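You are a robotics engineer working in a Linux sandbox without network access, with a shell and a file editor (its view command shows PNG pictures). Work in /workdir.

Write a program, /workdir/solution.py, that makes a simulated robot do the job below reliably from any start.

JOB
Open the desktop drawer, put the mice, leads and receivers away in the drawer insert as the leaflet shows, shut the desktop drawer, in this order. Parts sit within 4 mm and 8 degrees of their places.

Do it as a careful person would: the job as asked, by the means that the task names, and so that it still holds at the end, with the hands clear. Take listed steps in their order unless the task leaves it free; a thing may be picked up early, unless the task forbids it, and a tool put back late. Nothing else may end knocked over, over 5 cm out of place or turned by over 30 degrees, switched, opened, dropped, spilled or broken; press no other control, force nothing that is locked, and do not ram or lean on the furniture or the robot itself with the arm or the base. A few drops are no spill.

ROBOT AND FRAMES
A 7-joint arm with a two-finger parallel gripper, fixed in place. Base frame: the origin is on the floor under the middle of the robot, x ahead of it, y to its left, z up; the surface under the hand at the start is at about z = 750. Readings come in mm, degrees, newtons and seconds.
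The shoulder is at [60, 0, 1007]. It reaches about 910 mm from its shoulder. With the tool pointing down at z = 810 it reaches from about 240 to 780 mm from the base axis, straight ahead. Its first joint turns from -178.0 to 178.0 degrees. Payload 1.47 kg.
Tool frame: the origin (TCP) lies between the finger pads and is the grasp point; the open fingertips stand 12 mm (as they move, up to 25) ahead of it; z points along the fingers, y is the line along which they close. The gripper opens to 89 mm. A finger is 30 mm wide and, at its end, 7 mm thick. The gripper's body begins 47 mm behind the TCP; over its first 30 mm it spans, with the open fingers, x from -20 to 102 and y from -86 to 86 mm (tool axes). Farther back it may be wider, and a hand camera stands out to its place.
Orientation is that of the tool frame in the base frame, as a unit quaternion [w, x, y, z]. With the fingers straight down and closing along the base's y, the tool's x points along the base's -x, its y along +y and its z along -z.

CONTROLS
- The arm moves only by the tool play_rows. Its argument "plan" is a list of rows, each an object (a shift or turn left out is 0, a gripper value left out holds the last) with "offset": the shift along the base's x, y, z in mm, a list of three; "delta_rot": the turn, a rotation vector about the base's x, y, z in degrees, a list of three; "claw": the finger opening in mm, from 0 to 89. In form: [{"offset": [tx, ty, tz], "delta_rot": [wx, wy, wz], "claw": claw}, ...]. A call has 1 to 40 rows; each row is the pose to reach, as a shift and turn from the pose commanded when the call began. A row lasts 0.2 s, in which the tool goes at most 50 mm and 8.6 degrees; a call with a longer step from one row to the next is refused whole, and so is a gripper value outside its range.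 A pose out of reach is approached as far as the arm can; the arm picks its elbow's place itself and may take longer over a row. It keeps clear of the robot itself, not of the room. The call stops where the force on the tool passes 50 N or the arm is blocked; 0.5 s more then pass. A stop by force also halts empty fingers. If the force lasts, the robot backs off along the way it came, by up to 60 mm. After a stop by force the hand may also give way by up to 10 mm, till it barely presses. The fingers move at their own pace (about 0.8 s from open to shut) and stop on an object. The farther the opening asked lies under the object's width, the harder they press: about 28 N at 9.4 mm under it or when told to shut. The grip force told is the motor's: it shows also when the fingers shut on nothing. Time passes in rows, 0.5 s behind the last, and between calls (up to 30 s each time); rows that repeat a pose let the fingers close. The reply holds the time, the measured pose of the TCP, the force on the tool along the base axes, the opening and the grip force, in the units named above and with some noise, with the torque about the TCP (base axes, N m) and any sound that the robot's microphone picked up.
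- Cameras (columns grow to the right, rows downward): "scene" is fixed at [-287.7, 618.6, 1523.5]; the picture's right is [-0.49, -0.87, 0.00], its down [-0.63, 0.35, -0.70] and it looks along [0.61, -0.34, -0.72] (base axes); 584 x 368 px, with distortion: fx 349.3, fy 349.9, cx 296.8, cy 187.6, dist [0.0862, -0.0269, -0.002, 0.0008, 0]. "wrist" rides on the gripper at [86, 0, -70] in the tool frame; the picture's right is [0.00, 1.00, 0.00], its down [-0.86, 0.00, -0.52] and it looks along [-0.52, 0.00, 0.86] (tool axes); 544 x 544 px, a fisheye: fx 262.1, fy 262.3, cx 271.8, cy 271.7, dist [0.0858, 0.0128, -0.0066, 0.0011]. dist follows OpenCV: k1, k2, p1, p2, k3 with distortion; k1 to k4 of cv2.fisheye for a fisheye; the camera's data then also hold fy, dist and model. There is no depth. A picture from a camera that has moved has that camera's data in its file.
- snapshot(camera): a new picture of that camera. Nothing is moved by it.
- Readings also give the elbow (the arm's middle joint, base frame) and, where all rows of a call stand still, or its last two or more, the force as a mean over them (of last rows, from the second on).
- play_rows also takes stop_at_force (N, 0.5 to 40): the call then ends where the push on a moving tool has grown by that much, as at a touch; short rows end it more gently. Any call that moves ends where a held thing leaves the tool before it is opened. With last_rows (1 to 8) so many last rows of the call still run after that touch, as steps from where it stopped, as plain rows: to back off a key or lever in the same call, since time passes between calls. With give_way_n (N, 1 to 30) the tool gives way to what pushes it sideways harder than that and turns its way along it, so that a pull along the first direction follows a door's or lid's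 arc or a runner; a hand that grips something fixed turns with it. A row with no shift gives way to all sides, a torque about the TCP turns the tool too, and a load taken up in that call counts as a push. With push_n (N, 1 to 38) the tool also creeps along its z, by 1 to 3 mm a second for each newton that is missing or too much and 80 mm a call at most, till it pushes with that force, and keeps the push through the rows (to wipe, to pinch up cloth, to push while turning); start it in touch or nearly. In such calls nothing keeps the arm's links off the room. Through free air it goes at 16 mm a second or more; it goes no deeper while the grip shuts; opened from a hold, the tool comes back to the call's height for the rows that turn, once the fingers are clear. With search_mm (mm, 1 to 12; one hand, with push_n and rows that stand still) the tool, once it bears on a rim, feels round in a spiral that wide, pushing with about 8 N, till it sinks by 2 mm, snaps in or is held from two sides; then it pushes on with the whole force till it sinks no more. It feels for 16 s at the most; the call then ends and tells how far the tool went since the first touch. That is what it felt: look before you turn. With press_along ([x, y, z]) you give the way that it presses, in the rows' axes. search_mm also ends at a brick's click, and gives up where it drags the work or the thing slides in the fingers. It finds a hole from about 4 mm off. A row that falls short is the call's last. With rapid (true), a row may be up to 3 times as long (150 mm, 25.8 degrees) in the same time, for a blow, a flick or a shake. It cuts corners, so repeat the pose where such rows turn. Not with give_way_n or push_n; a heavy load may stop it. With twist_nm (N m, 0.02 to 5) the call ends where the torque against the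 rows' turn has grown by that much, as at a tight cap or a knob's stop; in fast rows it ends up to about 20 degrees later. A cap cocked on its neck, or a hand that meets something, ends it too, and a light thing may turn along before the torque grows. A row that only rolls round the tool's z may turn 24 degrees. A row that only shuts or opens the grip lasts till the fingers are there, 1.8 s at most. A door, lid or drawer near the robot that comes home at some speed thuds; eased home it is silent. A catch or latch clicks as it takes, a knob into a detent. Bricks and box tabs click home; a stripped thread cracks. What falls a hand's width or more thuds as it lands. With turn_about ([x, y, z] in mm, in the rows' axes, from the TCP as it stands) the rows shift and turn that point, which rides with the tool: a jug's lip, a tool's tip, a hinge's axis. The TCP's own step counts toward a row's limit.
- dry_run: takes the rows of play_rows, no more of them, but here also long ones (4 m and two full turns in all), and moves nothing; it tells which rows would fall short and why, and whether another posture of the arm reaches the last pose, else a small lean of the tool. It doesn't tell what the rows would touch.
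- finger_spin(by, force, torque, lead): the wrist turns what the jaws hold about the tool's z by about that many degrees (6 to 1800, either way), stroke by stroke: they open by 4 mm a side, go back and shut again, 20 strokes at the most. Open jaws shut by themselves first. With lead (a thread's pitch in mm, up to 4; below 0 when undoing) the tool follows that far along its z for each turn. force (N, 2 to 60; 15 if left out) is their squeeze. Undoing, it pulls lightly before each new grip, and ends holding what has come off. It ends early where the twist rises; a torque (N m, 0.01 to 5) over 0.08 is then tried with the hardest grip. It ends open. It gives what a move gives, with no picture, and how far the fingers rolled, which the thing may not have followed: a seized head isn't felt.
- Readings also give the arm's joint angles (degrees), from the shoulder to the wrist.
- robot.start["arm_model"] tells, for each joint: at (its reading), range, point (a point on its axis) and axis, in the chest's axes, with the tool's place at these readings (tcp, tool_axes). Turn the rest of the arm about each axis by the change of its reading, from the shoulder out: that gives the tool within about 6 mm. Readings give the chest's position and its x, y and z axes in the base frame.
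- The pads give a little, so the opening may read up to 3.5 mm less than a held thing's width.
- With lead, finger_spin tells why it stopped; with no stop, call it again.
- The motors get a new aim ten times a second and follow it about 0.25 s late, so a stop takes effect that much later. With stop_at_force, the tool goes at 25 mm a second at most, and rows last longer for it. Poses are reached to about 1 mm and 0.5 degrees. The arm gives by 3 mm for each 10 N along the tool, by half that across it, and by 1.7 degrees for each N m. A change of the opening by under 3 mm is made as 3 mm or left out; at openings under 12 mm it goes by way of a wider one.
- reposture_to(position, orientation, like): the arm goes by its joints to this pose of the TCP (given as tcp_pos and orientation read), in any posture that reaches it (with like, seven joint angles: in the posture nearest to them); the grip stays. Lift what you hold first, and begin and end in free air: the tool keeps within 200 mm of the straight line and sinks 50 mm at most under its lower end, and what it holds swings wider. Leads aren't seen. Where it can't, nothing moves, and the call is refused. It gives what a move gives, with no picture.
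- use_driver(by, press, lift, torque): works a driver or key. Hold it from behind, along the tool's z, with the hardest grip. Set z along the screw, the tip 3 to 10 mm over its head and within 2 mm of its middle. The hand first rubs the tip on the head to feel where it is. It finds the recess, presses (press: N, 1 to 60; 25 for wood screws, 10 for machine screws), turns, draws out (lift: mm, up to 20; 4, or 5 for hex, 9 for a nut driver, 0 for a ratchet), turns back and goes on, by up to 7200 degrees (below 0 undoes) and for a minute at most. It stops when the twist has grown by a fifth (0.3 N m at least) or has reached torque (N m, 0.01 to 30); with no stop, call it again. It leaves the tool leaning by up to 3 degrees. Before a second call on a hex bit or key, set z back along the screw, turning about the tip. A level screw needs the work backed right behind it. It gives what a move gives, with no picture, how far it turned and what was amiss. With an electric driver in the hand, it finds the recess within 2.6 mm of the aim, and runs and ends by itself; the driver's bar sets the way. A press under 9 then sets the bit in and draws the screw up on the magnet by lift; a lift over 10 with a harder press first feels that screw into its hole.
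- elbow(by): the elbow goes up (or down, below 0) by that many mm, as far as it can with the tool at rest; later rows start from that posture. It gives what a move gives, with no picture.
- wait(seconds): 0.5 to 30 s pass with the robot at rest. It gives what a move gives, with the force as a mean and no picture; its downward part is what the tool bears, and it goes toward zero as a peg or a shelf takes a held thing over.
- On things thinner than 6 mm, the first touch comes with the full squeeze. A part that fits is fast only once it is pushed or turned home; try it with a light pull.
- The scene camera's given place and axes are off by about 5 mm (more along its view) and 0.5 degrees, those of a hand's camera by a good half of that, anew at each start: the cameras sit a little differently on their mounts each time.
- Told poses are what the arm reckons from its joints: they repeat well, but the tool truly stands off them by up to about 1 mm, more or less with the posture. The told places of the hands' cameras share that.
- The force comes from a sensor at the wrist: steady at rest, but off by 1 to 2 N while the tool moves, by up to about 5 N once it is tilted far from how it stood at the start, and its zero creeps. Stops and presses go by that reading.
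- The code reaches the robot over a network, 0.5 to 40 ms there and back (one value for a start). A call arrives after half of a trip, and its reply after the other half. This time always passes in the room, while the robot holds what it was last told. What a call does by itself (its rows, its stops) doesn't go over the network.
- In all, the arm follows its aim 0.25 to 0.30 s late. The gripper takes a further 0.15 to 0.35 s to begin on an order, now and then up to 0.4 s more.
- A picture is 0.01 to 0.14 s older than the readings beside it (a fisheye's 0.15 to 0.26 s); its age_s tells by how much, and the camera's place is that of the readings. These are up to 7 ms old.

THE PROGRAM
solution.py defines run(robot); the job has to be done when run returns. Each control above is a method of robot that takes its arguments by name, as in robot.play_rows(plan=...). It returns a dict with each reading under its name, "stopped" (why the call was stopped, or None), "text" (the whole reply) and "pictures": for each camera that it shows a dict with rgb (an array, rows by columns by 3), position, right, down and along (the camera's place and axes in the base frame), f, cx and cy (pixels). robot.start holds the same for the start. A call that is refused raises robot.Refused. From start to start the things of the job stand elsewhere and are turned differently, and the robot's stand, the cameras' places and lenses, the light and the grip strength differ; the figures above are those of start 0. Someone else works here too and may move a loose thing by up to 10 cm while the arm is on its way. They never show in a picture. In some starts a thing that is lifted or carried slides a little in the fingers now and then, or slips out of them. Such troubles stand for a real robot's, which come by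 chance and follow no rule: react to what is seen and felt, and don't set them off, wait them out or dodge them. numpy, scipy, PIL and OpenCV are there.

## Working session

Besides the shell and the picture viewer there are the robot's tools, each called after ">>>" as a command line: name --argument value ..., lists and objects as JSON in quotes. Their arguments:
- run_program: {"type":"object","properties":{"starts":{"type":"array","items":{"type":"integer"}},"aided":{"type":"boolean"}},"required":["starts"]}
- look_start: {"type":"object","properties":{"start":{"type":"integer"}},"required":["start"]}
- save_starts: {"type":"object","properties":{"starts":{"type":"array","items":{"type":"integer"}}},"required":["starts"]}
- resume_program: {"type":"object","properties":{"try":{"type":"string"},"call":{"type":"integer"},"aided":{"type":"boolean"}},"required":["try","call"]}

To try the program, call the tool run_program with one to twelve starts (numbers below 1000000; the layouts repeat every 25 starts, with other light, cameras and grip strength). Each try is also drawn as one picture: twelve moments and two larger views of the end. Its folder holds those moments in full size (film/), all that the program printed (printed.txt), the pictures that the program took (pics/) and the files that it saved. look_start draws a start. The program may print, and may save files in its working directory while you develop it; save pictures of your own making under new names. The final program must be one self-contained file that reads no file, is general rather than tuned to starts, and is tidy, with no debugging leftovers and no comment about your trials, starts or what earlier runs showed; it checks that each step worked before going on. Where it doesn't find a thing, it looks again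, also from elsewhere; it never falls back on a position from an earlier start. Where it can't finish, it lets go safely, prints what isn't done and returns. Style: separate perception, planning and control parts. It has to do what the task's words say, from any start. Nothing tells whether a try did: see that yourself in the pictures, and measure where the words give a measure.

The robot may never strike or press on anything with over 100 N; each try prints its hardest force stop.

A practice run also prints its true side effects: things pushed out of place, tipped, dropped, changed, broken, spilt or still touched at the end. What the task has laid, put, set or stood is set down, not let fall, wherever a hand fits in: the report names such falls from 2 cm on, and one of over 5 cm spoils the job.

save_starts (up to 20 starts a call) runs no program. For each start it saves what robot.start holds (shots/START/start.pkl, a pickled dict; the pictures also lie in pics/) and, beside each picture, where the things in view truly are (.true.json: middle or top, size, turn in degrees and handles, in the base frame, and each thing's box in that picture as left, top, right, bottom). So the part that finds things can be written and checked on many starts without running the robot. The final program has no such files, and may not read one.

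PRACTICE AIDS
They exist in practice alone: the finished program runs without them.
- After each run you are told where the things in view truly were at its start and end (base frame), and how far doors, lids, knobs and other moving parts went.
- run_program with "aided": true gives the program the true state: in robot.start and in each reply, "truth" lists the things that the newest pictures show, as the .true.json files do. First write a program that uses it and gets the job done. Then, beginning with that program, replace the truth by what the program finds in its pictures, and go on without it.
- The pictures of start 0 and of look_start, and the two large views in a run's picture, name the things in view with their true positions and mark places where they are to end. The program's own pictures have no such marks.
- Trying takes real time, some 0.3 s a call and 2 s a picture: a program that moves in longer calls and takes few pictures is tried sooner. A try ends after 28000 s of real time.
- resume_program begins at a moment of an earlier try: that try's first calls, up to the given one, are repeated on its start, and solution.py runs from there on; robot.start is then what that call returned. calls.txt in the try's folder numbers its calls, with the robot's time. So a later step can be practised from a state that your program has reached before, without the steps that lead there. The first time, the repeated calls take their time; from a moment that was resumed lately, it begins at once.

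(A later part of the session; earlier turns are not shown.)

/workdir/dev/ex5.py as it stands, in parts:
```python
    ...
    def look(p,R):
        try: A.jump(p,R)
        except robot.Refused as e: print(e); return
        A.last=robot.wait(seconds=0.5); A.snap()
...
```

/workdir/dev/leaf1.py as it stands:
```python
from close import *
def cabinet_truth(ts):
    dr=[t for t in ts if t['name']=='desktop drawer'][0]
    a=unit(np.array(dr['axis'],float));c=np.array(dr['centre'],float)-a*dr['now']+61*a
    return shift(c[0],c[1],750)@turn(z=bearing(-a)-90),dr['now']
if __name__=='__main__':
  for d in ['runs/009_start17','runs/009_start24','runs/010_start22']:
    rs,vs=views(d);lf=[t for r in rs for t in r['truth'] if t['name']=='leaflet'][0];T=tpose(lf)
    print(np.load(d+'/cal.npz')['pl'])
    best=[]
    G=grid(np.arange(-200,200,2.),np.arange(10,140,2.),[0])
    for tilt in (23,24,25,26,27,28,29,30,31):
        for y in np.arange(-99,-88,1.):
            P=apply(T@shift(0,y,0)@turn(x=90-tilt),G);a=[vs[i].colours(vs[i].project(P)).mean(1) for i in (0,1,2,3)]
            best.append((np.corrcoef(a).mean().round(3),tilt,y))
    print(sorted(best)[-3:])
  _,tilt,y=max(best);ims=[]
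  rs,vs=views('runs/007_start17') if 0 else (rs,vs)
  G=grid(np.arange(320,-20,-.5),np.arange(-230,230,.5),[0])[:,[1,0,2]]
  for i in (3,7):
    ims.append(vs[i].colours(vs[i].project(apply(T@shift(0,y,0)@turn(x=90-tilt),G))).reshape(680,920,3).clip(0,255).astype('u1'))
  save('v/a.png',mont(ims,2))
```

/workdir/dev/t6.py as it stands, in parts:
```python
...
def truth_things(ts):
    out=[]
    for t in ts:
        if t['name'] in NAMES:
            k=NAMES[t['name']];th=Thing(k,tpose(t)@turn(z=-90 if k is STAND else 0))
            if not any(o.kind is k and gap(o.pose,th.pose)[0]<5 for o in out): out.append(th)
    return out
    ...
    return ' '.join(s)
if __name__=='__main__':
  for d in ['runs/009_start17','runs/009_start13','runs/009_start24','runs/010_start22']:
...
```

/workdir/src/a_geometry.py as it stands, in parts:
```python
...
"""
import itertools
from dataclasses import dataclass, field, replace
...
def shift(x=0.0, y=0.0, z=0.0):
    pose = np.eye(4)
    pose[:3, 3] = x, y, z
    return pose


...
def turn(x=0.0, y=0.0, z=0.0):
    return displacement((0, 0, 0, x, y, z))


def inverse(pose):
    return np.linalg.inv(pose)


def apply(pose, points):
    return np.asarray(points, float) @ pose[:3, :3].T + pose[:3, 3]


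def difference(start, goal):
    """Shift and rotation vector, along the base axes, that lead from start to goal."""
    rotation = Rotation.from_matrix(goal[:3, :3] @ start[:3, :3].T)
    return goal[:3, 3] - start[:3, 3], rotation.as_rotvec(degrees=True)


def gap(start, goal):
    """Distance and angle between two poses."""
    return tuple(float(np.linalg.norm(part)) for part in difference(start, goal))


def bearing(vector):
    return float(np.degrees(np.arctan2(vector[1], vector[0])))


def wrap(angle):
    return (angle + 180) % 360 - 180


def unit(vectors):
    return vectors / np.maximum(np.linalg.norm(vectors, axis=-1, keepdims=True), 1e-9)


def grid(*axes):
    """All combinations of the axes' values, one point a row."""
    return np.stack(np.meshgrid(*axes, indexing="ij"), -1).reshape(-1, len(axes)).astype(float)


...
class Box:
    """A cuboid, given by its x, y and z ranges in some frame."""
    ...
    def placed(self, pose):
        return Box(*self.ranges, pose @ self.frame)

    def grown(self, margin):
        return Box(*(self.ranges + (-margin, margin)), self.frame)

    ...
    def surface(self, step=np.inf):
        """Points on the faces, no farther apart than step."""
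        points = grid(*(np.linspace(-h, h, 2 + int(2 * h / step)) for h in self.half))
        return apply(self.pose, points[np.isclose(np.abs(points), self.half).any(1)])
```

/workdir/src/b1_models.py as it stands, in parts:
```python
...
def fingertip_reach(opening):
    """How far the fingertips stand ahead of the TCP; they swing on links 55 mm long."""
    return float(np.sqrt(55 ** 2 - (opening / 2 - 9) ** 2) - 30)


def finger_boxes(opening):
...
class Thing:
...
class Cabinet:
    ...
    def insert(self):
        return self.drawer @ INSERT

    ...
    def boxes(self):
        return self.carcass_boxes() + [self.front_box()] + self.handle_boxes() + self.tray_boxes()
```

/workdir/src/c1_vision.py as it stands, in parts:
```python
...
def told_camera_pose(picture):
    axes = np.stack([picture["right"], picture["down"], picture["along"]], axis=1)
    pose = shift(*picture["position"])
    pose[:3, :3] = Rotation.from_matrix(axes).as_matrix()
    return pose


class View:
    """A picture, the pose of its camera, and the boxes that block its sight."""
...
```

```bash
cd /workdir
cat > src/d_planning.py <<'EOF'


# ======================================================================================
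# Planning
# ======================================================================================

SHOULDER = np.array([60.0, 0.0, 1007.0])
WRIST_BEHIND_TCP, WRIST_OFFSET = 247.0, 76.0
MAX_STRETCH = 640.0       # from the shoulder to the wrist
MAX_WRIST_ROLL = 166.0    # of the last joint
FINGER_PLAY = 14.0        # by so much the fingers open wider than what they go for
LOOK_HEIGHT = 55.0        # from so far above its grip the hand looks at a thing
HEADROOM = 100.0          # so far up the way has to be free from a grip


def pointing_down(azimuth, lean=0.0):
    """A tool orientation with the camera on the azimuth's side, raised by the lean."""
    return turn(z=azimuth) @ turn(x=180) @ turn(y=lean)


def raised(pose, height):
    return shift(z=height) @ pose


def wrist_of(tool):
    return tool[:3, 3] - WRIST_BEHIND_TCP * tool[:3, 2] - SHOULDER


def wrist_roll(tool):
    """The last joint's angle at this tool pose, with the elbow up."""
    return wrap(bearing(wrist_of(tool)) - bearing(tool[:3, 0]))


def stretch(tool):
    wrist = wrist_of(tool)
    outward = unit(wrist * (1, 1, 0))
    outward = unit(outward - tool[:3, 2] * (outward @ tool[:3, 2]))
    return float(np.linalg.norm(wrist - WRIST_OFFSET * outward))


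def within_reach(tool):
    return 150 < stretch(tool) < MAX_STRETCH and abs(wrist_roll(tool)) < MAX_WRIST_ROLL


def elbow_up_joints(tool):
    """Rough joint angles for a tool pose, with the arm in an upright plane."""
    upper_arm, forearm = 297.7, 351.2
    wrist, length = wrist_of(tool), min(stretch(tool), MAX_STRETCH)
    lean = np.degrees(np.arctan2(tool[:3, 2] @ unit(wrist * (1, 1, 0)), -tool[2, 2]))
    rise = np.arcsin(np.clip((wrist[2] - WRIST_OFFSET * np.sin(np.radians(lean))) / length, -1, 1))
    spread = np.arccos((upper_arm ** 2 + length ** 2 - forearm ** 2) / (2 * upper_arm * length))
    bend = np.arccos((upper_arm ** 2 + forearm ** 2 - length ** 2) / (2 * upper_arm * forearm))
    shoulder, elbow = 79.8 - np.degrees(rise + spread), 202.9 - np.degrees(bend)
    return [bearing(wrist), shoulder, 0, elbow, 0, 180 - shoulder - elbow - lean, wrist_roll(tool)]


@functools.lru_cache(maxsize=None)
def hand_points(opening):
    """Points on the hand. The fingers' points come first; their count is given too."""
    fingers = np.vstack([box.surface(8) for box in finger_boxes(opening)])
    rest = np.vstack([box.surface(14) for box in (HAND_BODY, *HAND_FITTINGS)])
    return np.vstack([fingers, rest]), len(fingers)


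def least_distance(points, boxes, enough=30.0):
    """The distance between the points and the nearest box, told exactly up to enough."""
    middle = points.mean(0)
    radius = np.linalg.norm(points - middle, axis=1).max()
    near = [box for box in boxes if box.distance(middle) < radius + enough]
    return min([enough] + [float(box.distance(points).min()) for box in near])


class Room:
    """What the hand has to keep clear of: obstacles, and floors that it may come close to."""

    def __init__(self, cabinet, things):
        *walls, insert = cabinet.boxes()
        self.cabinet = cabinet
        self.obstacles = walls + [thing.box for thing in things]
        self.floors = [insert, Box((-2000, 2000), (-2000, 2000), (0, DESK_HEIGHT))]

    def clearance(self, tool, opening, load=None):
        """The room left round the hand and round its load, a box in the tool frame."""
        points, fingers = hand_points(round(opening))
        points = apply(tool, points)
        parts = [points[:fingers]] + ([apply(tool, load.surface(10))] if load else [])
        lowest = np.vstack(parts)
        lowest = lowest[lowest[:, 2] < lowest[:, 2].min() + 15]
        return min(least_distance(points[fingers:], self.obstacles + self.floors) - 3,
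                   least_distance(lowest, self.floors) + 7,
                   *(least_distance(part, self.obstacles) for part in parts))

    def way_out(self, tool, opening, load=None):
        """Poses that lead from a grip to where the way up is free, and the room left on the way."""
        forward = shift(*self.cabinet.pose[:3, 1] * -35)
        for way in ([tool], [tool, raised(tool, 5), forward @ raised(tool, 5)]):
            poses = way + [raised(way[-1], height) for height in np.linspace(20, HEADROOM, 5)]
            if not (within_reach(tool) and within_reach(poses[-1])):
                return None, 0.0
            room = np.inf
            for pose in poses:
                room = min(room, self.clearance(pose, opening, None if pose is tool else load))
                if room < 2:
                    break
            else:
                return way, room
            if pose is tool:
                break
        return None, 0.0

    def route(self, start, goal, roll_now, opening, load=None):
        """Legs that lead up from start, across as low as is safe, and down to goal."""
        roll = roll_now + wrap(wrist_roll(start) - roll_now)
        swing = wrap(bearing(wrist_of(goal)) - bearing(wrist_of(start))) - (wrist_roll(goal) - roll)
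        lowest = max(start[2, 3], goal[2, 3])
        for level in lowest + np.arange(0, 300, 15):
            first, last = (raised(pose, level - pose[2, 3]) for pose in (start, goal))
            across = Leg(first, last, swing)
            count = 2 + int(max(gap(first, last)[0] / 15, abs(swing) / 8))
            if all(self.clearance(across.at(share), opening, load) > 12
                   for share in np.linspace(0, 1, count)):
                return [Leg(start, first), across, Leg(last, goal)]
        return None


class Leg:
    """A straight move on which the tool swings about the vertical by a given angle."""

    def __init__(self, start, goal, swing=None):
        if swing is None:
            swing = wrap(bearing(goal[:3, 0]) - bearing(start[:3, 0]))
        self.start, self.swing = start, swing
        self.way = goal[:3, 3] - start[:3, 3]
        self.tilt = difference(start, turn(z=-swing) @ goal)[1]

    def at(self, share):
        pose = turn(z=share * self.swing) @ turn(*share * self.tilt) @ self.start
        pose[:3, 3] = self.start[:3, 3] + share * self.way
        return pose

    def rows(self, step):
        """Poses at most step mm and 8 degrees apart, setting off and arriving gently."""
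        rows = max(np.linalg.norm(self.way) / step, (abs(self.swing) + np.linalg.norm(self.tilt)) / 8)
        if rows < 0.01:
            return []
        paces = np.r_[1 / 3, 2 / 3, np.ones(max(int(np.ceil(rows)) - 2, 0)), 2 / 3, 1 / 3]
        return [self.at(share) for share in np.cumsum(paces) / paces.sum()]


@dataclass(eq=False)
class Grip:
    hold: np.ndarray      # the tool in the thing's frame, once the fingers are shut
    approach: np.ndarray  # the same before; the fingers may come aslant and right the thing
    width: float
    cost: float

    @property
    def opening(self):
        return min(self.width + FINGER_PLAY, FULL_OPENING)

    def load(self, kind):
        return kind.box(inverse(self.hold))


@functools.lru_cache(maxsize=None)
def grips_for(kind):
    """The ways to take a thing from above, plainest first."""
    width, length, _ = kind.size
    sides = [(90, width), (-90, width)]
    if kind is LEAD:
        sides += [(0, length), (180, length)]
    small = kind is RECEIVER
    grips = []
    for (azimuth, span), lean, aside, slant in itertools.product(
            sides, (0, 10, -10, 18, -18, 28), (0,) if small else (0, 11, -11), (0,) if small else (0, 9, -9)):
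        height = kind.grip_height + FINGER_HALF_WIDTH * abs(np.sin(np.radians(lean)))
        tips = turn(z=azimuth) @ shift(aside, 0, height)
        tool = pointing_down(0, lean) @ shift(z=-fingertip_reach(span))
        cost = abs(lean) / 6 + abs(aside) / 5 + abs(slant) / 2 + 10 * (span != width)
        grips.append(Grip(tips @ tool, tips @ turn(x=slant) @ tool, span, cost))
    return sorted(grips, key=lambda grip: grip.cost)


def best_grip(thing, room, goals=(), goal_room=None):
    """The best grip with which the thing can be taken and, if goals are given, put on one of them.

    Gives the grip and that goal, or None.
    """
    def penalty(where, tool, grip):
        way, spare = where.way_out(tool, grip.opening, grip.load(thing.kind))
        return np.inf if way is None else max(12 - spare, 0) / 2 + max(abs(wrist_roll(tool)) - 140, 0) / 10

    best, least = None, np.inf
    for grip in grips_for(thing.kind):
        if grip.cost >= least:
            break
        if not within_reach(thing.pose @ grip.approach):
            continue
        options = [(penalty(goal_room, goal @ grip.hold, grip), goal) for goal in goals] or [(0, None)]
        cost, goal = min(options, key=lambda option: option[0])
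        if grip.cost + cost < least:
            cost += grip.cost + penalty(room, thing.pose @ grip.approach, grip)
            if cost < least:
                best, least = (grip, goal), cost
    return best


def handle_grip(cabinet):
    """The tool pose for the drawer's handle, leaning away from the front panel."""
    side = 0 if abs(wrist_roll(cabinet.pose @ shift(*HANDLE) @ pointing_down(0))) < 90 else 180
    return cabinet.drawer @ shift(*HANDLE) @ turn(x=20) @ pointing_down(side) @ shift(z=-12)


def drawer_sweep(cabinet):
    """The room that the drawer, its handle and the hand on it take up on their way out."""
    reach = DRAWER_TRAVEL - HANDLE[1]
    return [Box((-HALF_FRONT, HALF_FRONT), (-DRAWER_TRAVEL, 20), (0, CABINET_TOP), cabinet.pose),
            Box((-53, 53), (-reach - 6, 0), (46, 62), cabinet.pose),
            Box((-16, 16), (-reach - 45, 0), (33, 100), cabinet.pose)]


def parking_spots(thing, cabinet, others, is_bare):
    """Free poses on the desk, out of the drawer's way, the handiest first."""
    here = inverse(cabinet.pose) @ thing.pose
    yaw_now = bearing(here[:3, 0])
    yaws = [yaw_now] if thing.kind is STAND else [0, 90, -90]
    (left, right), (front, _) = DESK_STRIP
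    spots = grid(np.arange(left + 60, right - 59, 20), np.arange(front + 35, 0, 15), yaws)
    positions = cabinet.at(*np.zeros(3)) + spots[:, :2] @ cabinet.pose[:3, :2].T
    radii = np.linalg.norm((positions - SHOULDER)[:, :2], axis=1)
    costs = (np.linalg.norm(spots[:, :2] - here[:2, 3], axis=1) + 1.5 * np.abs(spots[:, 2] - yaws[0])
             + 3 * np.maximum(np.abs(radii - 480) - 150, 0))
    outline = thing.kind.box().surface(15)
    taken = [other.box.grown(24) for other in others] + [box.grown(14) for box in drawer_sweep(cabinet)]
    taken.append(Box((-HALF_FRONT - 50, HALF_FRONT + 50), (-DRAWER_TRAVEL, 260), (0, 100), cabinet.pose))
    for x, y, yaw in spots[np.argsort(costs)]:
        local = shift(x, y) @ turn(z=yaw)
        points = apply(cabinet.pose @ local, outline)
        if (apply(local, outline)[:, 1].min() > front + 12 and least_distance(points, taken) > 0
                and is_bare(points)):
            yield cabinet.pose @ local


def survey_pose(cabinet, x, y, lean, height=300):
    """A pose from which the camera looks down on the desk, with the cabinet at the picture's top."""
    return cabinet.pose @ shift(x, y, height) @ pointing_down(90, lean)
EOF
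cat > src/e_control.py <<'EOF'


# ======================================================================================
# Control
# ======================================================================================

ROWS_PER_CALL = 40
SQUEEZE = 12.0  # the fingers are asked to shut by so much more than a thing is wide


class Trouble(Exception):
    """A step didn't work out. It may, after another look."""


class Slipped(Trouble):
    """The held thing has left the fingers."""


class Arm:
    """Moves the arm and the fingers, and keeps the latest reading."""

    def __init__(self, robot):
        self.robot = robot
        self.note(robot.start)

    def note(self, reading):
        w, x, y, z = reading["orientation"]
        self.pose = shift(*reading["tcp_pos"])
        self.pose[:3, :3] = Rotation.from_quat([x, y, z, w]).as_matrix()
        self.opening = reading["gripper_width"]
        self.roll = reading["joint angles"][-1]
        self.stopped = reading["stopped"]

    def call(self, control, **arguments):
        try:
            self.note(getattr(self.robot, control)(**arguments))
        except self.robot.Refused as refusal:
            raise Trouble(f"{control} was refused: {refusal}") from refusal
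        if self.stopped and "left the tool" in self.stopped:
            raise Slipped("the thing slipped out of the fingers")

    def play(self, poses, **options):
        """Go through the poses, until a call is stopped."""
        for first in range(0, len(poses), ROWS_PER_CALL):
            moves = [difference(self.pose, pose) for pose in poses[first:first + ROWS_PER_CALL]]
            self.call("play_rows", plan=[{"offset": way.tolist(), "delta_rot": spin.tolist()}
                                         for way, spin in moves], **options)
            if self.stopped:
                return

    def travel(self, legs, step=40):
        """Follow the legs through free air, with a pause at each corner."""
        poses = []
        for leg in legs:
            rows = leg.rows(step)
            poses += rows + rows[-1:]
        self.play(poses)
        if self.stopped:
            raise Trouble(f"the arm was stopped on its way: {self.stopped}")
        distance, angle = gap(self.pose, legs[-1].at(1))
        if distance > 3 or angle > 2:
            raise Trouble("the arm fell short of where it should go")

    def move(self, *poses, step=25):
        self.travel([Leg(start, goal) for start, goal in zip((self.pose, *poses), poses)], step)

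    def feel(self, goal, force, step):
        """Go straight for the goal, step mm a row, till the hand meets something. True if it does."""
        leg = Leg(self.pose, goal)
        rows = max(int(np.ceil(np.linalg.norm(leg.way) / step)), 1)
        self.play([leg.at((row + 1) / rows) for row in range(rows)], stop_at_force=force)
        return bool(self.stopped)

    def open_to(self, opening):
        if abs(opening - self.opening) > 2:
            self.call("play_rows", plan=[{"claw": float(opening)}] * 3)

    def shut_on(self, width):
        """Shut the fingers. True if they have stopped on something about this wide."""
        self.call("play_rows", plan=[{"claw": float(max(width - SQUEEZE, 0))}] * 3)
        return self.holds(width)

    def holds(self, width):
        return -4.5 < self.opening - width < 3

    def reposture(self, pose):
        x, y, z, w = Rotation.from_matrix(pose[:3, :3]).as_quat()
        self.call("reposture_to", position=pose[:3, 3].tolist(),
                  orientation=[float(v) for v in (w, x, y, z)],
                  like=[float(angle) for angle in elbow_up_joints(pose)])


class Cameras:
    """Takes pictures and makes views of them."""

    def __init__(self, robot, arm):
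        self.robot, self.arm = robot, arm
        self.mount = inverse(arm.pose) @ told_camera_pose(robot.start["pictures"]["wrist"])

    def picture(self, camera):
        return self.robot.snapshot(camera=camera)["pictures"][camera]

    def scene(self):
        picture = self.picture("scene")
        return View(picture, told_camera_pose(picture))

    def wrist(self, picture=None):
        hand = [box.grown(1).placed(self.arm.pose)
                for box in (*finger_boxes(self.arm.opening), HAND_BODY)]
        return View(picture or self.picture("wrist"), self.arm.pose @ self.mount, hand)
EOF
sed -i 's/^import itertools/import functools\nimport itertools/' src/a_geometry.py
cat > dev/t8.py <<'EOF'
from t6 import *
def layout(i):
    ts=[]
    for f in glob.glob(f'shots/{i}/**/*.true.json',recursive=True):
        t=json.load(open(f));ts+=t if isinstance(t,list) else t['things']
    C,_=cabinet_truth(ts);th=truth_things(ts)
    if not any(t.kind is STAND for t in th):
        r=[t for t in th if t.kind is RECEIVER];T=r[0].pose@turn(z=-90);T[:3,3]=(r[0].pose[:3,3]+r[1].pose[:3,3])/2-[0,0,9];th.append(Thing(STAND,T))
    return Cabinet(C,C@LEAFLET_FOOT),th
def desc(g):
    if g is None: return None
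    h=g[0].hold;a=g[0].approach
    return 'az%d l%d c%.0f'%(bearing(h[:3,0]),round(np.degrees(np.arcsin(h[2,0]))),g[0].cost)
if __name__=='__main__':
  for i in range(25):
    cab,th=layout(i);op=replace(cab,opened=165);t0=time.time();out=[]
    for t in th:
        if t.kind is RECEIVER: continue
        inway=least_distance(t.box.surface(10),drawer_sweep(cab))<6
        others=[o for o in th if o is not t and not(t.kind is STAND and o.kind is RECEIVER)]
        if inway:
            g=None
            for n,sp in enumerate(parking_spots(t,cab,others,lambda p:True)):
                g=best_grip(t,Room(cab,others),[sp],Room(cab,others))
                if g or n>20: break
            out.append('%s PARK %s n%d d%d'%(t.kind.name[0],desc(g),n,gap(t.pose,sp)[0]));t.pose=sp
    for t in th:
        if t.kind is STAND: continue
        others=[o for o in th if o is not t and o.kind is not (STAND if t.kind is RECEIVER else None)]
        P={WHITE_MOUSE:MOUSE_POCKETS[:2],BLACK_MOUSE:MOUSE_POCKETS[2:],LEAD:LEAD_POCKETS,RECEIVER:RECEIVER_SLOTS}[t.kind]
        g=best_grip(t,Room(op,others),[op.insert@p for p in P],Room(op,[]))
        out.append('%s %s'%(t.kind.name[0],desc(g)))
    print(i,' | '.join(out),round(time.time()-t0,1))
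EOF
python3 dev/t8.py
```

```text
0 w PARK az90 l0 c0 n0 d162 | l PARK az90 l0 c0 n0 d180 | w az90 l10 c2 | w az90 l10 c2 | b az90 l10 c2 | b az90 l10 c2 | l az-90 l0 c0 | r az90 l0 c0 | l az90 l10 c2 | r az90 l0 c0 1.4
1 w PARK az90 l0 c0 n0 d137 | w PARK az90 l18 c5 n0 d157 | b PARK az90 l10 c2 n0 d153 | l PARK az90 l10 c2 n0 d148 | w az90 l10 c2 | w az90 l10 c2 | b az90 l10 c2 | b az90 l10 c2 | l az90 l10 c2 | r az90 l0 c0 | l az-90 l0 c0 | r az90 l0 c0 1.9
2 w PARK az90 l0 c0 n0 d52 | l PARK az90 l0 c0 n0 d130 | l PARK az90 l0 c0 n0 d170 | r PARK az90 l0 c0 n0 d66 | w az90 l10 c2 | w az90 l10 c2 | b az90 l10 c2 | b az90 l10 c2 | l az-90 l0 c0 | r None | l az90 l10 c2 | r None 1.2
3 w PARK az90 l0 c0 n0 d105 | l PARK az90 l0 c0 n0 d108 | l PARK az90 l0 c4 n0 d158 | w az90 l10 c2 | w az90 l10 c2 | b az-90 l0 c0 | b az90 l10 c2 | l az90 l10 c2 | r az90 l0 c0 | l az90 l10 c2 | r az90 l0 c0 1.6
4 w PARK az90 l0 c0 n0 d80 | w PARK az90 l0 c0 n0 d72 | b PARK az90 l10 c2 n0 d235 | l PARK az90 l0 c0 n0 d30 | w az90 l10 c2 | w az90 l10 c2 | b az90 l10 c2 | b None | l None | r az90 l0 c0 | l az90 l10 c2 | r az90 l0 c0 3.9
5 w PARK az90 l0 c0 n0 d181 | b PARK az-90 l0 c0 n0 d53 | b PARK az90 l0 c0 n0 d89 | w az90 l10 c2 | w None | b az90 l10 c2 | b az90 l10 c2 | l az-90 l0 c0 | r az90 l0 c0 | l az-90 l0 c0 | r az90 l0 c0 1.1
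6 b PARK az90 l0 c0 n0 d258 | l PARK az90 l18 c8 n0 d185 | w az90 l10 c2 | w az90 l10 c6 | b az90 l10 c2 | b az-90 l0 c0 | l az90 l10 c2 | r az90 l0 c0 | l None | r az90 l0 c0 3.2
7 w PARK az90 l0 c0 n0 d113 | b PARK az90 l0 c0 n0 d71 | l PARK az180 l18 c15 n0 d181 | w az90 l10 c2 | w az90 l10 c2 | b az90 l10 c2 | b az90 l10 c2 | l az90 l10 c2 | r az90 l0 c0 | l az90 l10 c2 | r az90 l0 c0 1.1
8 w PARK az90 l0 c0 n0 d263 | l PARK az90 l0 c0 n0 d19 | w az90 l10 c2 | w az90 l10 c2 | b az-90 l0 c0 | b az-90 l10 c2 | l az90 l10 c2 | r az90 l0 c0 | l az-90 l0 c0 | r az90 l0 c0 0.8
9 w PARK az-90 l-18 c3 n0 d76 | l PARK az90 l10 c2 n0 d179 | w az90 l10 c2 | w az90 l10 c2 | b az-90 l10 c2 | b az-90 l0 c0 | l az90 l10 c2 | r az90 l0 c0 | l az90 l10 c2 | r az90 l0 c0 0.7
10 w PARK az90 l0 c0 n0 d82 | b PARK az90 l0 c0 n0 d111 | w az90 l10 c2 | w az90 l10 c2 | b az-90 l0 c0 | b az90 l10 c2 | l az-90 l0 c0 | r az90 l0 c0 | l az90 l10 c2 | r None 0.5
11 w PARK az-90 l0 c0 n0 d63 | b PARK az-90 l0 c0 n0 d96 | l PARK az90 l0 c0 n0 d72 | w az90 l10 c2 | w az90 l10 c2 | b az90 l10 c2 | b az90 l10 c2 | l az-90 l0 c0 | r az90 l0 c0 | l az90 l10 c2 | r az90 l0 c0 0.5
12 w PARK az90 l0 c0 n0 d16 | b PARK az90 l0 c0 n0 d69 | l PARK az90 l0 c0 n0 d59 | l PARK az-90 l0 c0 n0 d131 | w az90 l10 c2 | w az90 l10 c2 | b az-90 l0 c0 | b az90 l10 c2 | l az90 l10 c2 | r az90 l0 c0 | l az90 l10 c2 | r az90 l0 c0 0.7
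13 w PARK az90 l0 c0 n0 d200 | b PARK az90 l0 c0 n0 d74 | l PARK az90 l0 c0 n0 d25 | w az90 l10 c2 | w az90 l10 c2 | b az90 l10 c2 | b az90 l10 c2 | l az-90 l0 c0 | r az90 l0 c0 | l az90 l10 c2 | r az90 l0 c0 0.7
14 w PARK az-90 l-18 c3 n0 d59 | b PARK az-90 l0 c0 n0 d179 | l PARK az-90 l10 c2 n0 d143 | w az90 l10 c2 | w az90 l10 c2 | b az90 l10 c2 | b az90 l10 c2 | l az-90 l0 c0 | r az90 l0 c0 | l az-90 l0 c0 | r az90 l0 c0 0.8
15 w PARK az90 l10 c6 n0 d186 | b PARK az-90 l10 c2 n0 d143 | l PARK az90 l0 c0 n0 d243 | w az90 l10 c2 | w az90 l10 c2 | b az90 l10 c2 | b az-90 l0 c0 | l az90 l10 c2 | r az90 l0 c0 | l az-90 l10 c2 | r az90 l0 c0 1.3
16 b PARK az90 l0 c0 n0 d192 | w az-90 l10 c2 | w az-90 l10 c2 | b az90 l10 c2 | b az90 l10 c2 | l az-90 l0 c0 | r az90 l0 c0 | l az-90 l0 c0 | r az90 l0 c0 1.3
17 w PARK az90 l0 c0 n0 d46 | w PARK az-90 l10 c2 n0 d76 | b PARK az90 l0 c0 n0 d13 | b PARK az90 l0 c0 n0 d148 | l PARK az90 l0 c0 n0 d42 | l PARK az90 l10 c4 n0 d159 | w az90 l10 c2 | w az90 l10 c2 | b az90 l10 c2 | b az90 l10 c2 | l az90 l10 c2 | r az90 l0 c0 | l az90 l10 c2 | r az90 l0 c0 2.5
18 w PARK az-90 l-18 c5 n0 d119 | l PARK az90 l0 c0 n0 d122 | l PARK az90 l0 c0 n0 d113 | w az90 l10 c2 | w az90 l10 c2 | b az90 l10 c2 | b az90 l10 c2 | l az90 l10 c2 | r az90 l0 c0 | l az90 l10 c2 | r az90 l0 c0 0.9
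19 b PARK az-90 l0 c0 n0 d113 | b PARK az90 l0 c0 n0 d33 | l PARK az90 l0 c0 n0 d91 | r PARK az90 l0 c0 n0 d45 | w az90 l0 c2 | w az90 l10 c2 | b az90 l10 c2 | b az90 l10 c2 | l az90 l10 c2 | r None | l az-90 l0 c0 | r None 0.8
20 l PARK az90 l0 c0 n0 d111 | l PARK az90 l10 c2 n0 d99 | r PARK az90 l0 c0 n0 d37 | w az90 l10 c2 | w az-90 l0 c0 | b az90 l10 c2 | b None | l az90 l10 c2 | r None | l az90 l10 c2 | r None 1.0
21 w PARK az90 l0 c0 n0 d161 | w PARK az90 l0 c0 n0 d87 | b PARK az90 l0 c0 n0 d103 | w az-90 l0 c0 | w az90 l10 c2 | b az90 l10 c2 | b az90 l10 c2 | l az-90 l0 c0 | r az90 l0 c0 | l az-90 l0 c0 | r az90 l0 c0 1.9
22 b PARK az90 l-10 c2 n0 d150 | l PARK az-90 l10 c2 n0 d135 | w az90 l0 c2 | w az90 l28 c5 | b az90 l10 c2 | b az90 l10 c2 | l az90 l10 c2 | r az90 l0 c0 | l az-90 l0 c0 | r az90 l0 c0 1.2
23 w PARK az90 l0 c0 n0 d106 | b PARK az90 l0 c0 n0 d109 | l PARK az90 l0 c0 n0 d118 | w az90 l10 c2 | w az90 l10 c2 | b az90 l10 c2 | b az90 l10 c2 | l az90 l10 c2 | r az90 l0 c0 | l az90 l10 c2 | r az90 l0 c0 0.8
24 l PARK az90 l0 c0 n0 d125 | l PARK az90 l0 c0 n0 d117 | w az90 l0 c7 | w None | b az90 l10 c2 | b az90 l10 c2 | l az90 l10 c2 | r az90 l0 c0 | l az90 l10 c2 | r az90 l0 c0 1.7
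```

```bash
cd /workdir; ls; wc -l src/*.py; cat src/a_geometry.py src/b0_shapes.py
```

```text
dev
pics
runs
shots
solution.py
src
start0
v
  119 src/a_geometry.py
   54 src/b0_shapes.py
  172 src/b1_models.py
  123 src/c1_vision.py
  109 src/c2_cabinet.py
  176 src/c3_things.py
  246 src/d_planning.py
  110 src/e_control.py
 1109 total
"""Open a desktop drawer, put mice, leads and receivers into its insert, and shut it.

The parts are geometry, models of the things, perception, planning, control and the job.
Units are mm, degrees and newtons. A pose is a 4x4 matrix, in the robot's base frame unless
its name says otherwise.
"""
import functools
import itertools
from dataclasses import dataclass, field, replace

import cv2
import numpy as np
from scipy import ndimage
from scipy.spatial.transform import Rotation

# ======================================================================================
# Geometry
# ======================================================================================

IDENTITY = np.eye(4)


def shift(x=0.0, y=0.0, z=0.0):
    pose = np.eye(4)
    pose[:3, 3] = x, y, z
    return pose


def displacement(vector):
    """The pose for a shift (first three values) and a rotation vector (last three)."""
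    pose = shift(*vector[:3])
    pose[:3, :3] = cv2.Rodrigues(np.radians(np.array(vector[3:], float)))[0]
    return pose


def turn(x=0.0, y=0.0, z=0.0):
    return displacement((0, 0, 0, x, y, z))


def inverse(pose):
    return np.linalg.inv(pose)


def apply(pose, points):
    return np.asarray(points, float) @ pose[:3, :3].T + pose[:3, 3]


def difference(start, goal):
    """Shift and rotation vector, along the base axes, that lead from start to goal."""
    rotation = Rotation.from_matrix(goal[:3, :3] @ start[:3, :3].T)
    return goal[:3, 3] - start[:3, 3], rotation.as_rotvec(degrees=True)


def gap(start, goal):
    """Distance and angle between two poses."""
    return tuple(float(np.linalg.norm(part)) for part in difference(start, goal))


def bearing(vector):
    return float(np.degrees(np.arctan2(vector[1], vector[0])))


def wrap(angle):
    return (angle + 180) % 360 - 180


def unit(vectors):
    return vectors / np.maximum(np.linalg.norm(vectors, axis=-1, keepdims=True), 1e-9)


def grid(*axes):
    """All combinations of the axes' values, one point a row."""
    return np.stack(np.meshgrid(*axes, indexing="ij"), -1).reshape(-1, len(axes)).astype(float)


def resample(corners, step):
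    """Points at even steps along a polyline, and its direction at each."""
    corners = np.asarray(corners, float)
    run = np.r_[0, np.cumsum(np.linalg.norm(np.diff(corners, axis=0), axis=1))]
    count = max(2, round(run[-1] / step))
    marks = (np.arange(count) + 0.5) * run[-1] / count
    before, points, after = (np.stack([np.interp(marks + d, run, c) for c in corners.T], 1)
                             for d in (-step / 4, 0, step / 4))
    return points, unit(after - before)


class Box:
    """A cuboid, given by its x, y and z ranges in some frame."""

    def __init__(self, x, y, z, frame=IDENTITY):
        self.ranges = np.sort(np.array([x, y, z], float))
        self.frame = frame
        self.half = np.ptp(self.ranges, axis=1) / 2
        self.pose = frame @ shift(*self.ranges.mean(1))
        self.to_local = inverse(self.pose)

    def placed(self, pose):
        return Box(*self.ranges, pose @ self.frame)

    def grown(self, margin):
        return Box(*(self.ranges + (-margin, margin)), self.frame)

    def distance(self, points):
        """Distance of each point from the box, negative inside it."""
        beyond = np.abs(apply(self.to_local, points)) - self.half
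        return np.linalg.norm(np.maximum(beyond, 0), axis=-1) + np.minimum(beyond.max(-1), 0)

    def hides(self, eye, points):
        """Whether the box lies between the eye and each point."""
        start = apply(self.to_local, eye)
        way = apply(self.to_local, points) - start + 1e-9
        low, high = (-self.half - start) / way, (self.half - start) / way
        enter, leave = np.minimum(low, high).max(-1), np.maximum(low, high).min(-1)
        return (enter < leave) & (enter < 1) & (leave > 0)

    def surface(self, step=np.inf):
        """Points on the faces, no farther apart than step."""
        points = grid(*(np.linspace(-h, h, 2 + int(2 * h / step)) for h in self.half))
        return apply(self.pose, points[np.isclose(np.abs(points), self.half).any(1)])


# ======================================================================================
# Models: shapes, the hand, the cabinet and the things
# ======================================================================================

# An edge's contrast weighs the change of red, green and blue from its left to its right side.
DARK_LEFT = (1 / 3, 1 / 3, 1 / 3)
MUCH_DARKER_LEFT = (0.14, 0.14, 0.14)  # too little weight for the soft rim of a shadow
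LIGHT_LEFT = (-1 / 3, -1 / 3, -1 / 3)
BLUE_LEFT = (1, 0, -1)
BLUE_RIGHT = (-1, 0, 1)
EITHER_WAY = (0, 0, 0)


@dataclass
class Edges:
    points: np.ndarray
    tangents: np.ndarray
    contrast: np.ndarray

    @staticmethod
    def line(corners, contrast, step):
        points, tangents = resample(corners, step)
        return Edges(points, tangents, np.tile(np.array(contrast, float), (len(points), 1)))

    @staticmethod
    def joined(parts):
        return Edges(*(np.concatenate([getattr(part, name) for part in parts])
                       for name in ("points", "tangents", "contrast")))


class Shape:
    """What shows of a thing in a picture: fixed lines, and the outlines of its convex bodies."""

    def __init__(self, lines=(), bodies=(), step=4.0):
        self.lines = [Edges.line(corners, contrast, step) for corners, contrast in lines]
        self.bodies = list(bodies)
        self.step = step

    def edges(self, eye):
        outlines = [Edges.line(self.outline(points, eye), contrast, self.step)
                    for points, contrast in self.bodies]
        return Edges.joined(self.lines + outlines)

    @staticmethod
    def outline(points, eye):
        """The closed outline of a convex body as seen from the eye, with the body on its left."""
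        along = unit(points.mean(0) - eye)
        right = unit(np.cross(along, np.eye(3)[np.abs(along).argmin()]))
        rays = (points - eye) @ np.stack([right, np.cross(along, right), along], 1)
        hull = cv2.convexHull((1000 * rays[:, :2] / rays[:, 2:]).astype(np.float32),
                              clockwise=True, returnPoints=False).ravel()
        return points[np.r_[hull, hull[0]]]
```

```bash
cd /workdir; cat src/b1_models.py
```

```text
def loft(rings, power, taper=0.0):
    """Points on a stack of rounded rings, each given as height, half width, rear and front."""
    angles = np.linspace(0, 2 * np.pi, 40, endpoint=False)
    x, y = (np.sign(v) * np.abs(v) ** (2 / power) for v in (np.cos(angles), np.sin(angles)))
    return np.vstack([np.c_[half * x * (1 - taper * y), rear + (front - rear) * (y + 1) / 2,
                            np.full(len(x), z)] for z, half, rear, front in rings])


def rounded_rectangle(x, y, width, length, radius):
    """A closed outline in the plane z = 0, anticlockwise."""
    points = []
    for quarter, (sx, sy) in enumerate(((1, 1), (-1, 1), (-1, -1), (1, -1))):
        for angle in np.radians(90 * quarter + np.linspace(0, 90, 6)):
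            points.append((x + sx * (width / 2 - radius) + radius * np.cos(angle),
                           y + sy * (length / 2 - radius) + radius * np.sin(angle), 0))
    return np.array(points + points[:1])


# ---- The hand, in the tool frame

FULL_OPENING = 89.0
FINGER_HALF_WIDTH = 15.0
HAND_BODY = Box((-25, 25), (-52, 52), (-150, -47))
HAND_FITTINGS = [Box((25, 108), (-16, 16), (-100, -65)),     # camera and bracket
                 Box((-57, -25), (-17, 17), (-122, -82)),    # connector
                 Box((-45, 45), (-45, 45), (-290, -110))]    # wrist
# Edges of one half of the open hand, as the hand's camera sees them.
HAND_EDGES = [([(-11.1, -44.4, 11.2), (10.2, -44.35, 11.15)], DARK_LEFT),
              ([(-15.05, -44.45, -21.0), (-14.95, -44.4, 7.6)], DARK_LEFT),
              ([(15.2, -46.5, 10.45), (15.25, -50.1, 10.4)], DARK_LEFT),
              ([(15.25, -51.45, 7.45), (15.15, -51.55, -4.9)], DARK_LEFT),
              ([(7.25, -65.35, -34.55), (7.1, -73.25, -42.25)], DARK_LEFT),
              ([(24.4, -28.0, -46.4), (22.8, -37.8, -46.85), (23.0, -42.9, -48.85),
                (22.85, -46.35, -51.05), (22.3, -48.55, -53.4), (22.8, -49.0, -57.0),
                (21.9, -50.6, -67.15)], LIGHT_LEFT)]


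def fingertip_reach(opening):
    """How far the fingertips stand ahead of the TCP; they swing on links 55 mm long."""
    return float(np.sqrt(55 ** 2 - (opening / 2 - 9) ** 2) - 30)


def finger_boxes(opening):
    boxes = []
    for side in (IDENTITY, turn(z=180)):
        tip = side @ shift(0, opening / 2, fingertip_reach(opening))
        boxes += [Box((-FINGER_HALF_WIDTH, FINGER_HALF_WIDTH), (0, 7), (-42, 0), tip),
                  Box((-12, 12), (7, 12), (-42, -9), tip),
                  Box((-14, 14), (-7, 40), (-8, 8), tip @ shift(0, 8, -44) @ turn(x=-45)),
                  Box((-14, 14), (-8, 43), (-100, -66), tip)]
    return boxes


# ---- The things. Each has its origin under its middle and is gripped across its x.


@dataclass(frozen=True, eq=False)
class Kind:
    name: str
    size: tuple
    body: np.ndarray    # points whose convex hull makes its outline
    light: bool         # lighter than the desk
    grip_height: float  # of the fingertips over its underside

    def box(self, pose=IDENTITY):
        width, length, height = self.size
        return Box((-width / 2, width / 2), (-length / 2, length / 2), (0, height), pose)


MOUSE_RINGS = [(7, 28.2, -50.6, 50), (18, 28, -49.7, 48.9), (24, 25.6, -44.2, 40.6),
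               (28, 21.2, -30.2, 18), (31.5, 8, -12, 6)]
MOUSE_SEAM = [(-18, 0.7, 29.4), (-10, 0.7, 31.3), (0, 0.7, 32), (10, 0.7, 31.3), (18, 0.7, 29.4)]
MOUSE_WHEEL = [(-4.3, 35, 25.5), (-4.3, 16, 30.5), (4.3, 16, 30.5), (4.3, 35, 25.5)]
LEAD_RINGS = [(1, 9.8, -39.5, 39.5), (4, 10.5, -39.8, 39.8), (13, 10.2, -40, 40),
              (16, 6.9, -38.6, 38.6)]
LEAD_BAND = [[(8, 7.5, 17), (-8, 7.5, 17)], [(-8, -7.5, 17), (8, -7.5, 17)]]
LEAD_PLUG = [(0, y, 15.5) for y in range(-25, -11, 2)]  # the silver one
RECEIVER_RINGS = [(11, 7.9, -3.9, 3.9), (32, 7.9, -3.9, 3.9), (33, 7, -3, 3)]
PLUG_LENGTH = 11.0

WHITE_MOUSE = Kind("white mouse", (56, 100, 32), loft(MOUSE_RINGS, 3, 0.04), True, 10)
BLACK_MOUSE = Kind("black mouse", (56, 100, 32),
                   loft([(1, 27, -49.5, 49)] + MOUSE_RINGS, 3, 0.04), False, 10)
LEAD = Kind("lead", (26, 82, 17), loft(LEAD_RINGS, 4.8), False, 7)
RECEIVER = Kind("receiver", (16, 8, 33), loft(RECEIVER_RINGS, 8), True, 19)
STAND = Kind("receiver stand", (40, 90, 20), Box((-20, 20), (-45, 45), (0, 20)).surface(), False, 4)
MICE = (WHITE_MOUSE, BLACK_MOUSE)
STAND_SLOTS = [shift(0, y, 20 - PLUG_LENGTH) @ turn(z=90) for y in (-22, 22)]


@dataclass(eq=False)
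class Thing:
    kind: Kind
    pose: np.ndarray

    @property
    def box(self):
        return self.kind.box(self.pose)

    @property
    def middle(self):
        return self.box.pose[:3, 3]


# ---- The leaflet: a sheet that leans back. Its origin is the middle of its lower edge.

SHEET = turn(x=60)
SHEET_SIZE = (420, 300)
LEAFLET_DARK_DRAWINGS = [[(57.5, 45.5), (194, 45.5), (194, 89.5), (57.5, 89.5)],
                         [(-94, 70.5), (34.5, 44), (44, 77.5), (-82.5, 102.5)],
                         [(-197, 190), (-111.5, 172.5), (-106, 194.5), (-191, 211.5)]]
LEAFLET_PALE_DRAWINGS = [[(-197, 57.5), (-111, 40), (-105, 62.5), (-190, 79.5)],
                         [(105, 188), (190, 170.5), (196, 193), (111, 209.5)],
                         [(-100, 165), (0, 146), (0, 197), (-100, 215)],
                         [(0, 164), (99, 146), (99, 200), (0, 214)]]
LEAFLET_MICE = [(90, 59), (114, 59), (138, 59), (161.5, 59)]  # in the view from above

# ---- The cabinet. Its origin is on the desk under the middle of the shut drawer's front;
#      x points to the right and y to the back.

DESK_HEIGHT = 750.0
DESK_STRIP = ((-560, 560), (-355, 80))  # the part of the desk that is searched, in x and y
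HALF_FRONT = 262.0
CABINET_TOP = 88.0
DRAWER_TRAVEL = 165.0
HANDLE = (0.0, -31.0, 55.0)
LEAFLET_FOOT = shift(0, 25, CABINET_TOP)
INSERT = shift(0, 95, 27)  # the middle of its top face, with the drawer shut
INSERT_SIZE = (477, 152)
MOUSE_POCKETS = [shift(x, -4.8, -9) for x in (-126, -42, 42, 126)]
LEAD_POCKETS = [shift(x, 16.2, -6.5) for x in (-198, 198)]
RECEIVER_SLOTS = [shift(x, -47.9, -PLUG_LENGTH) for x in (-198, 198)]


@dataclass
class Cabinet:
    pose: np.ndarray
    leaflet: np.ndarray
    opened: float = 0.0

    @property
    def drawer(self):
        return self.pose @ shift(y=-self.opened)

    @property
    def insert(self):
        return self.drawer @ INSERT

    def at(self, x, y, z):
        return apply(self.pose, (x, y, z))

    def carcass_boxes(self):
        width, height = SHEET_SIZE
        return [Box((-HALF_FRONT, HALF_FRONT), (20, 260), (0, CABINET_TOP), self.pose),
                Box((-width / 2, width / 2), (0, height), (-20, 0), self.leaflet @ SHEET)]

    def front_box(self):
        return Box((-HALF_FRONT, HALF_FRONT), (0, 18), (0, CABINET_TOP - 1), self.drawer)

    def handle_boxes(self):
        return [Box(x, y, (50, 60), self.drawer)
                for x, y in (((-53, 53), (-36, -26)), ((-53, -43), (-26, 0)), ((43, 53), (-26, 0)))]

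    def tray_boxes(self):
        return [Box(x, y, (0, top), self.drawer)
                for x, y, top in (((-248, -239), (18, 181), 39), ((239, 248), (18, 181), 39),
                                  ((-248, 248), (173, 181), 39), ((-239, 239), (18, 173), 27))]

    def boxes(self):
        return self.carcass_boxes() + [self.front_box()] + self.handle_boxes() + self.tray_boxes()
```

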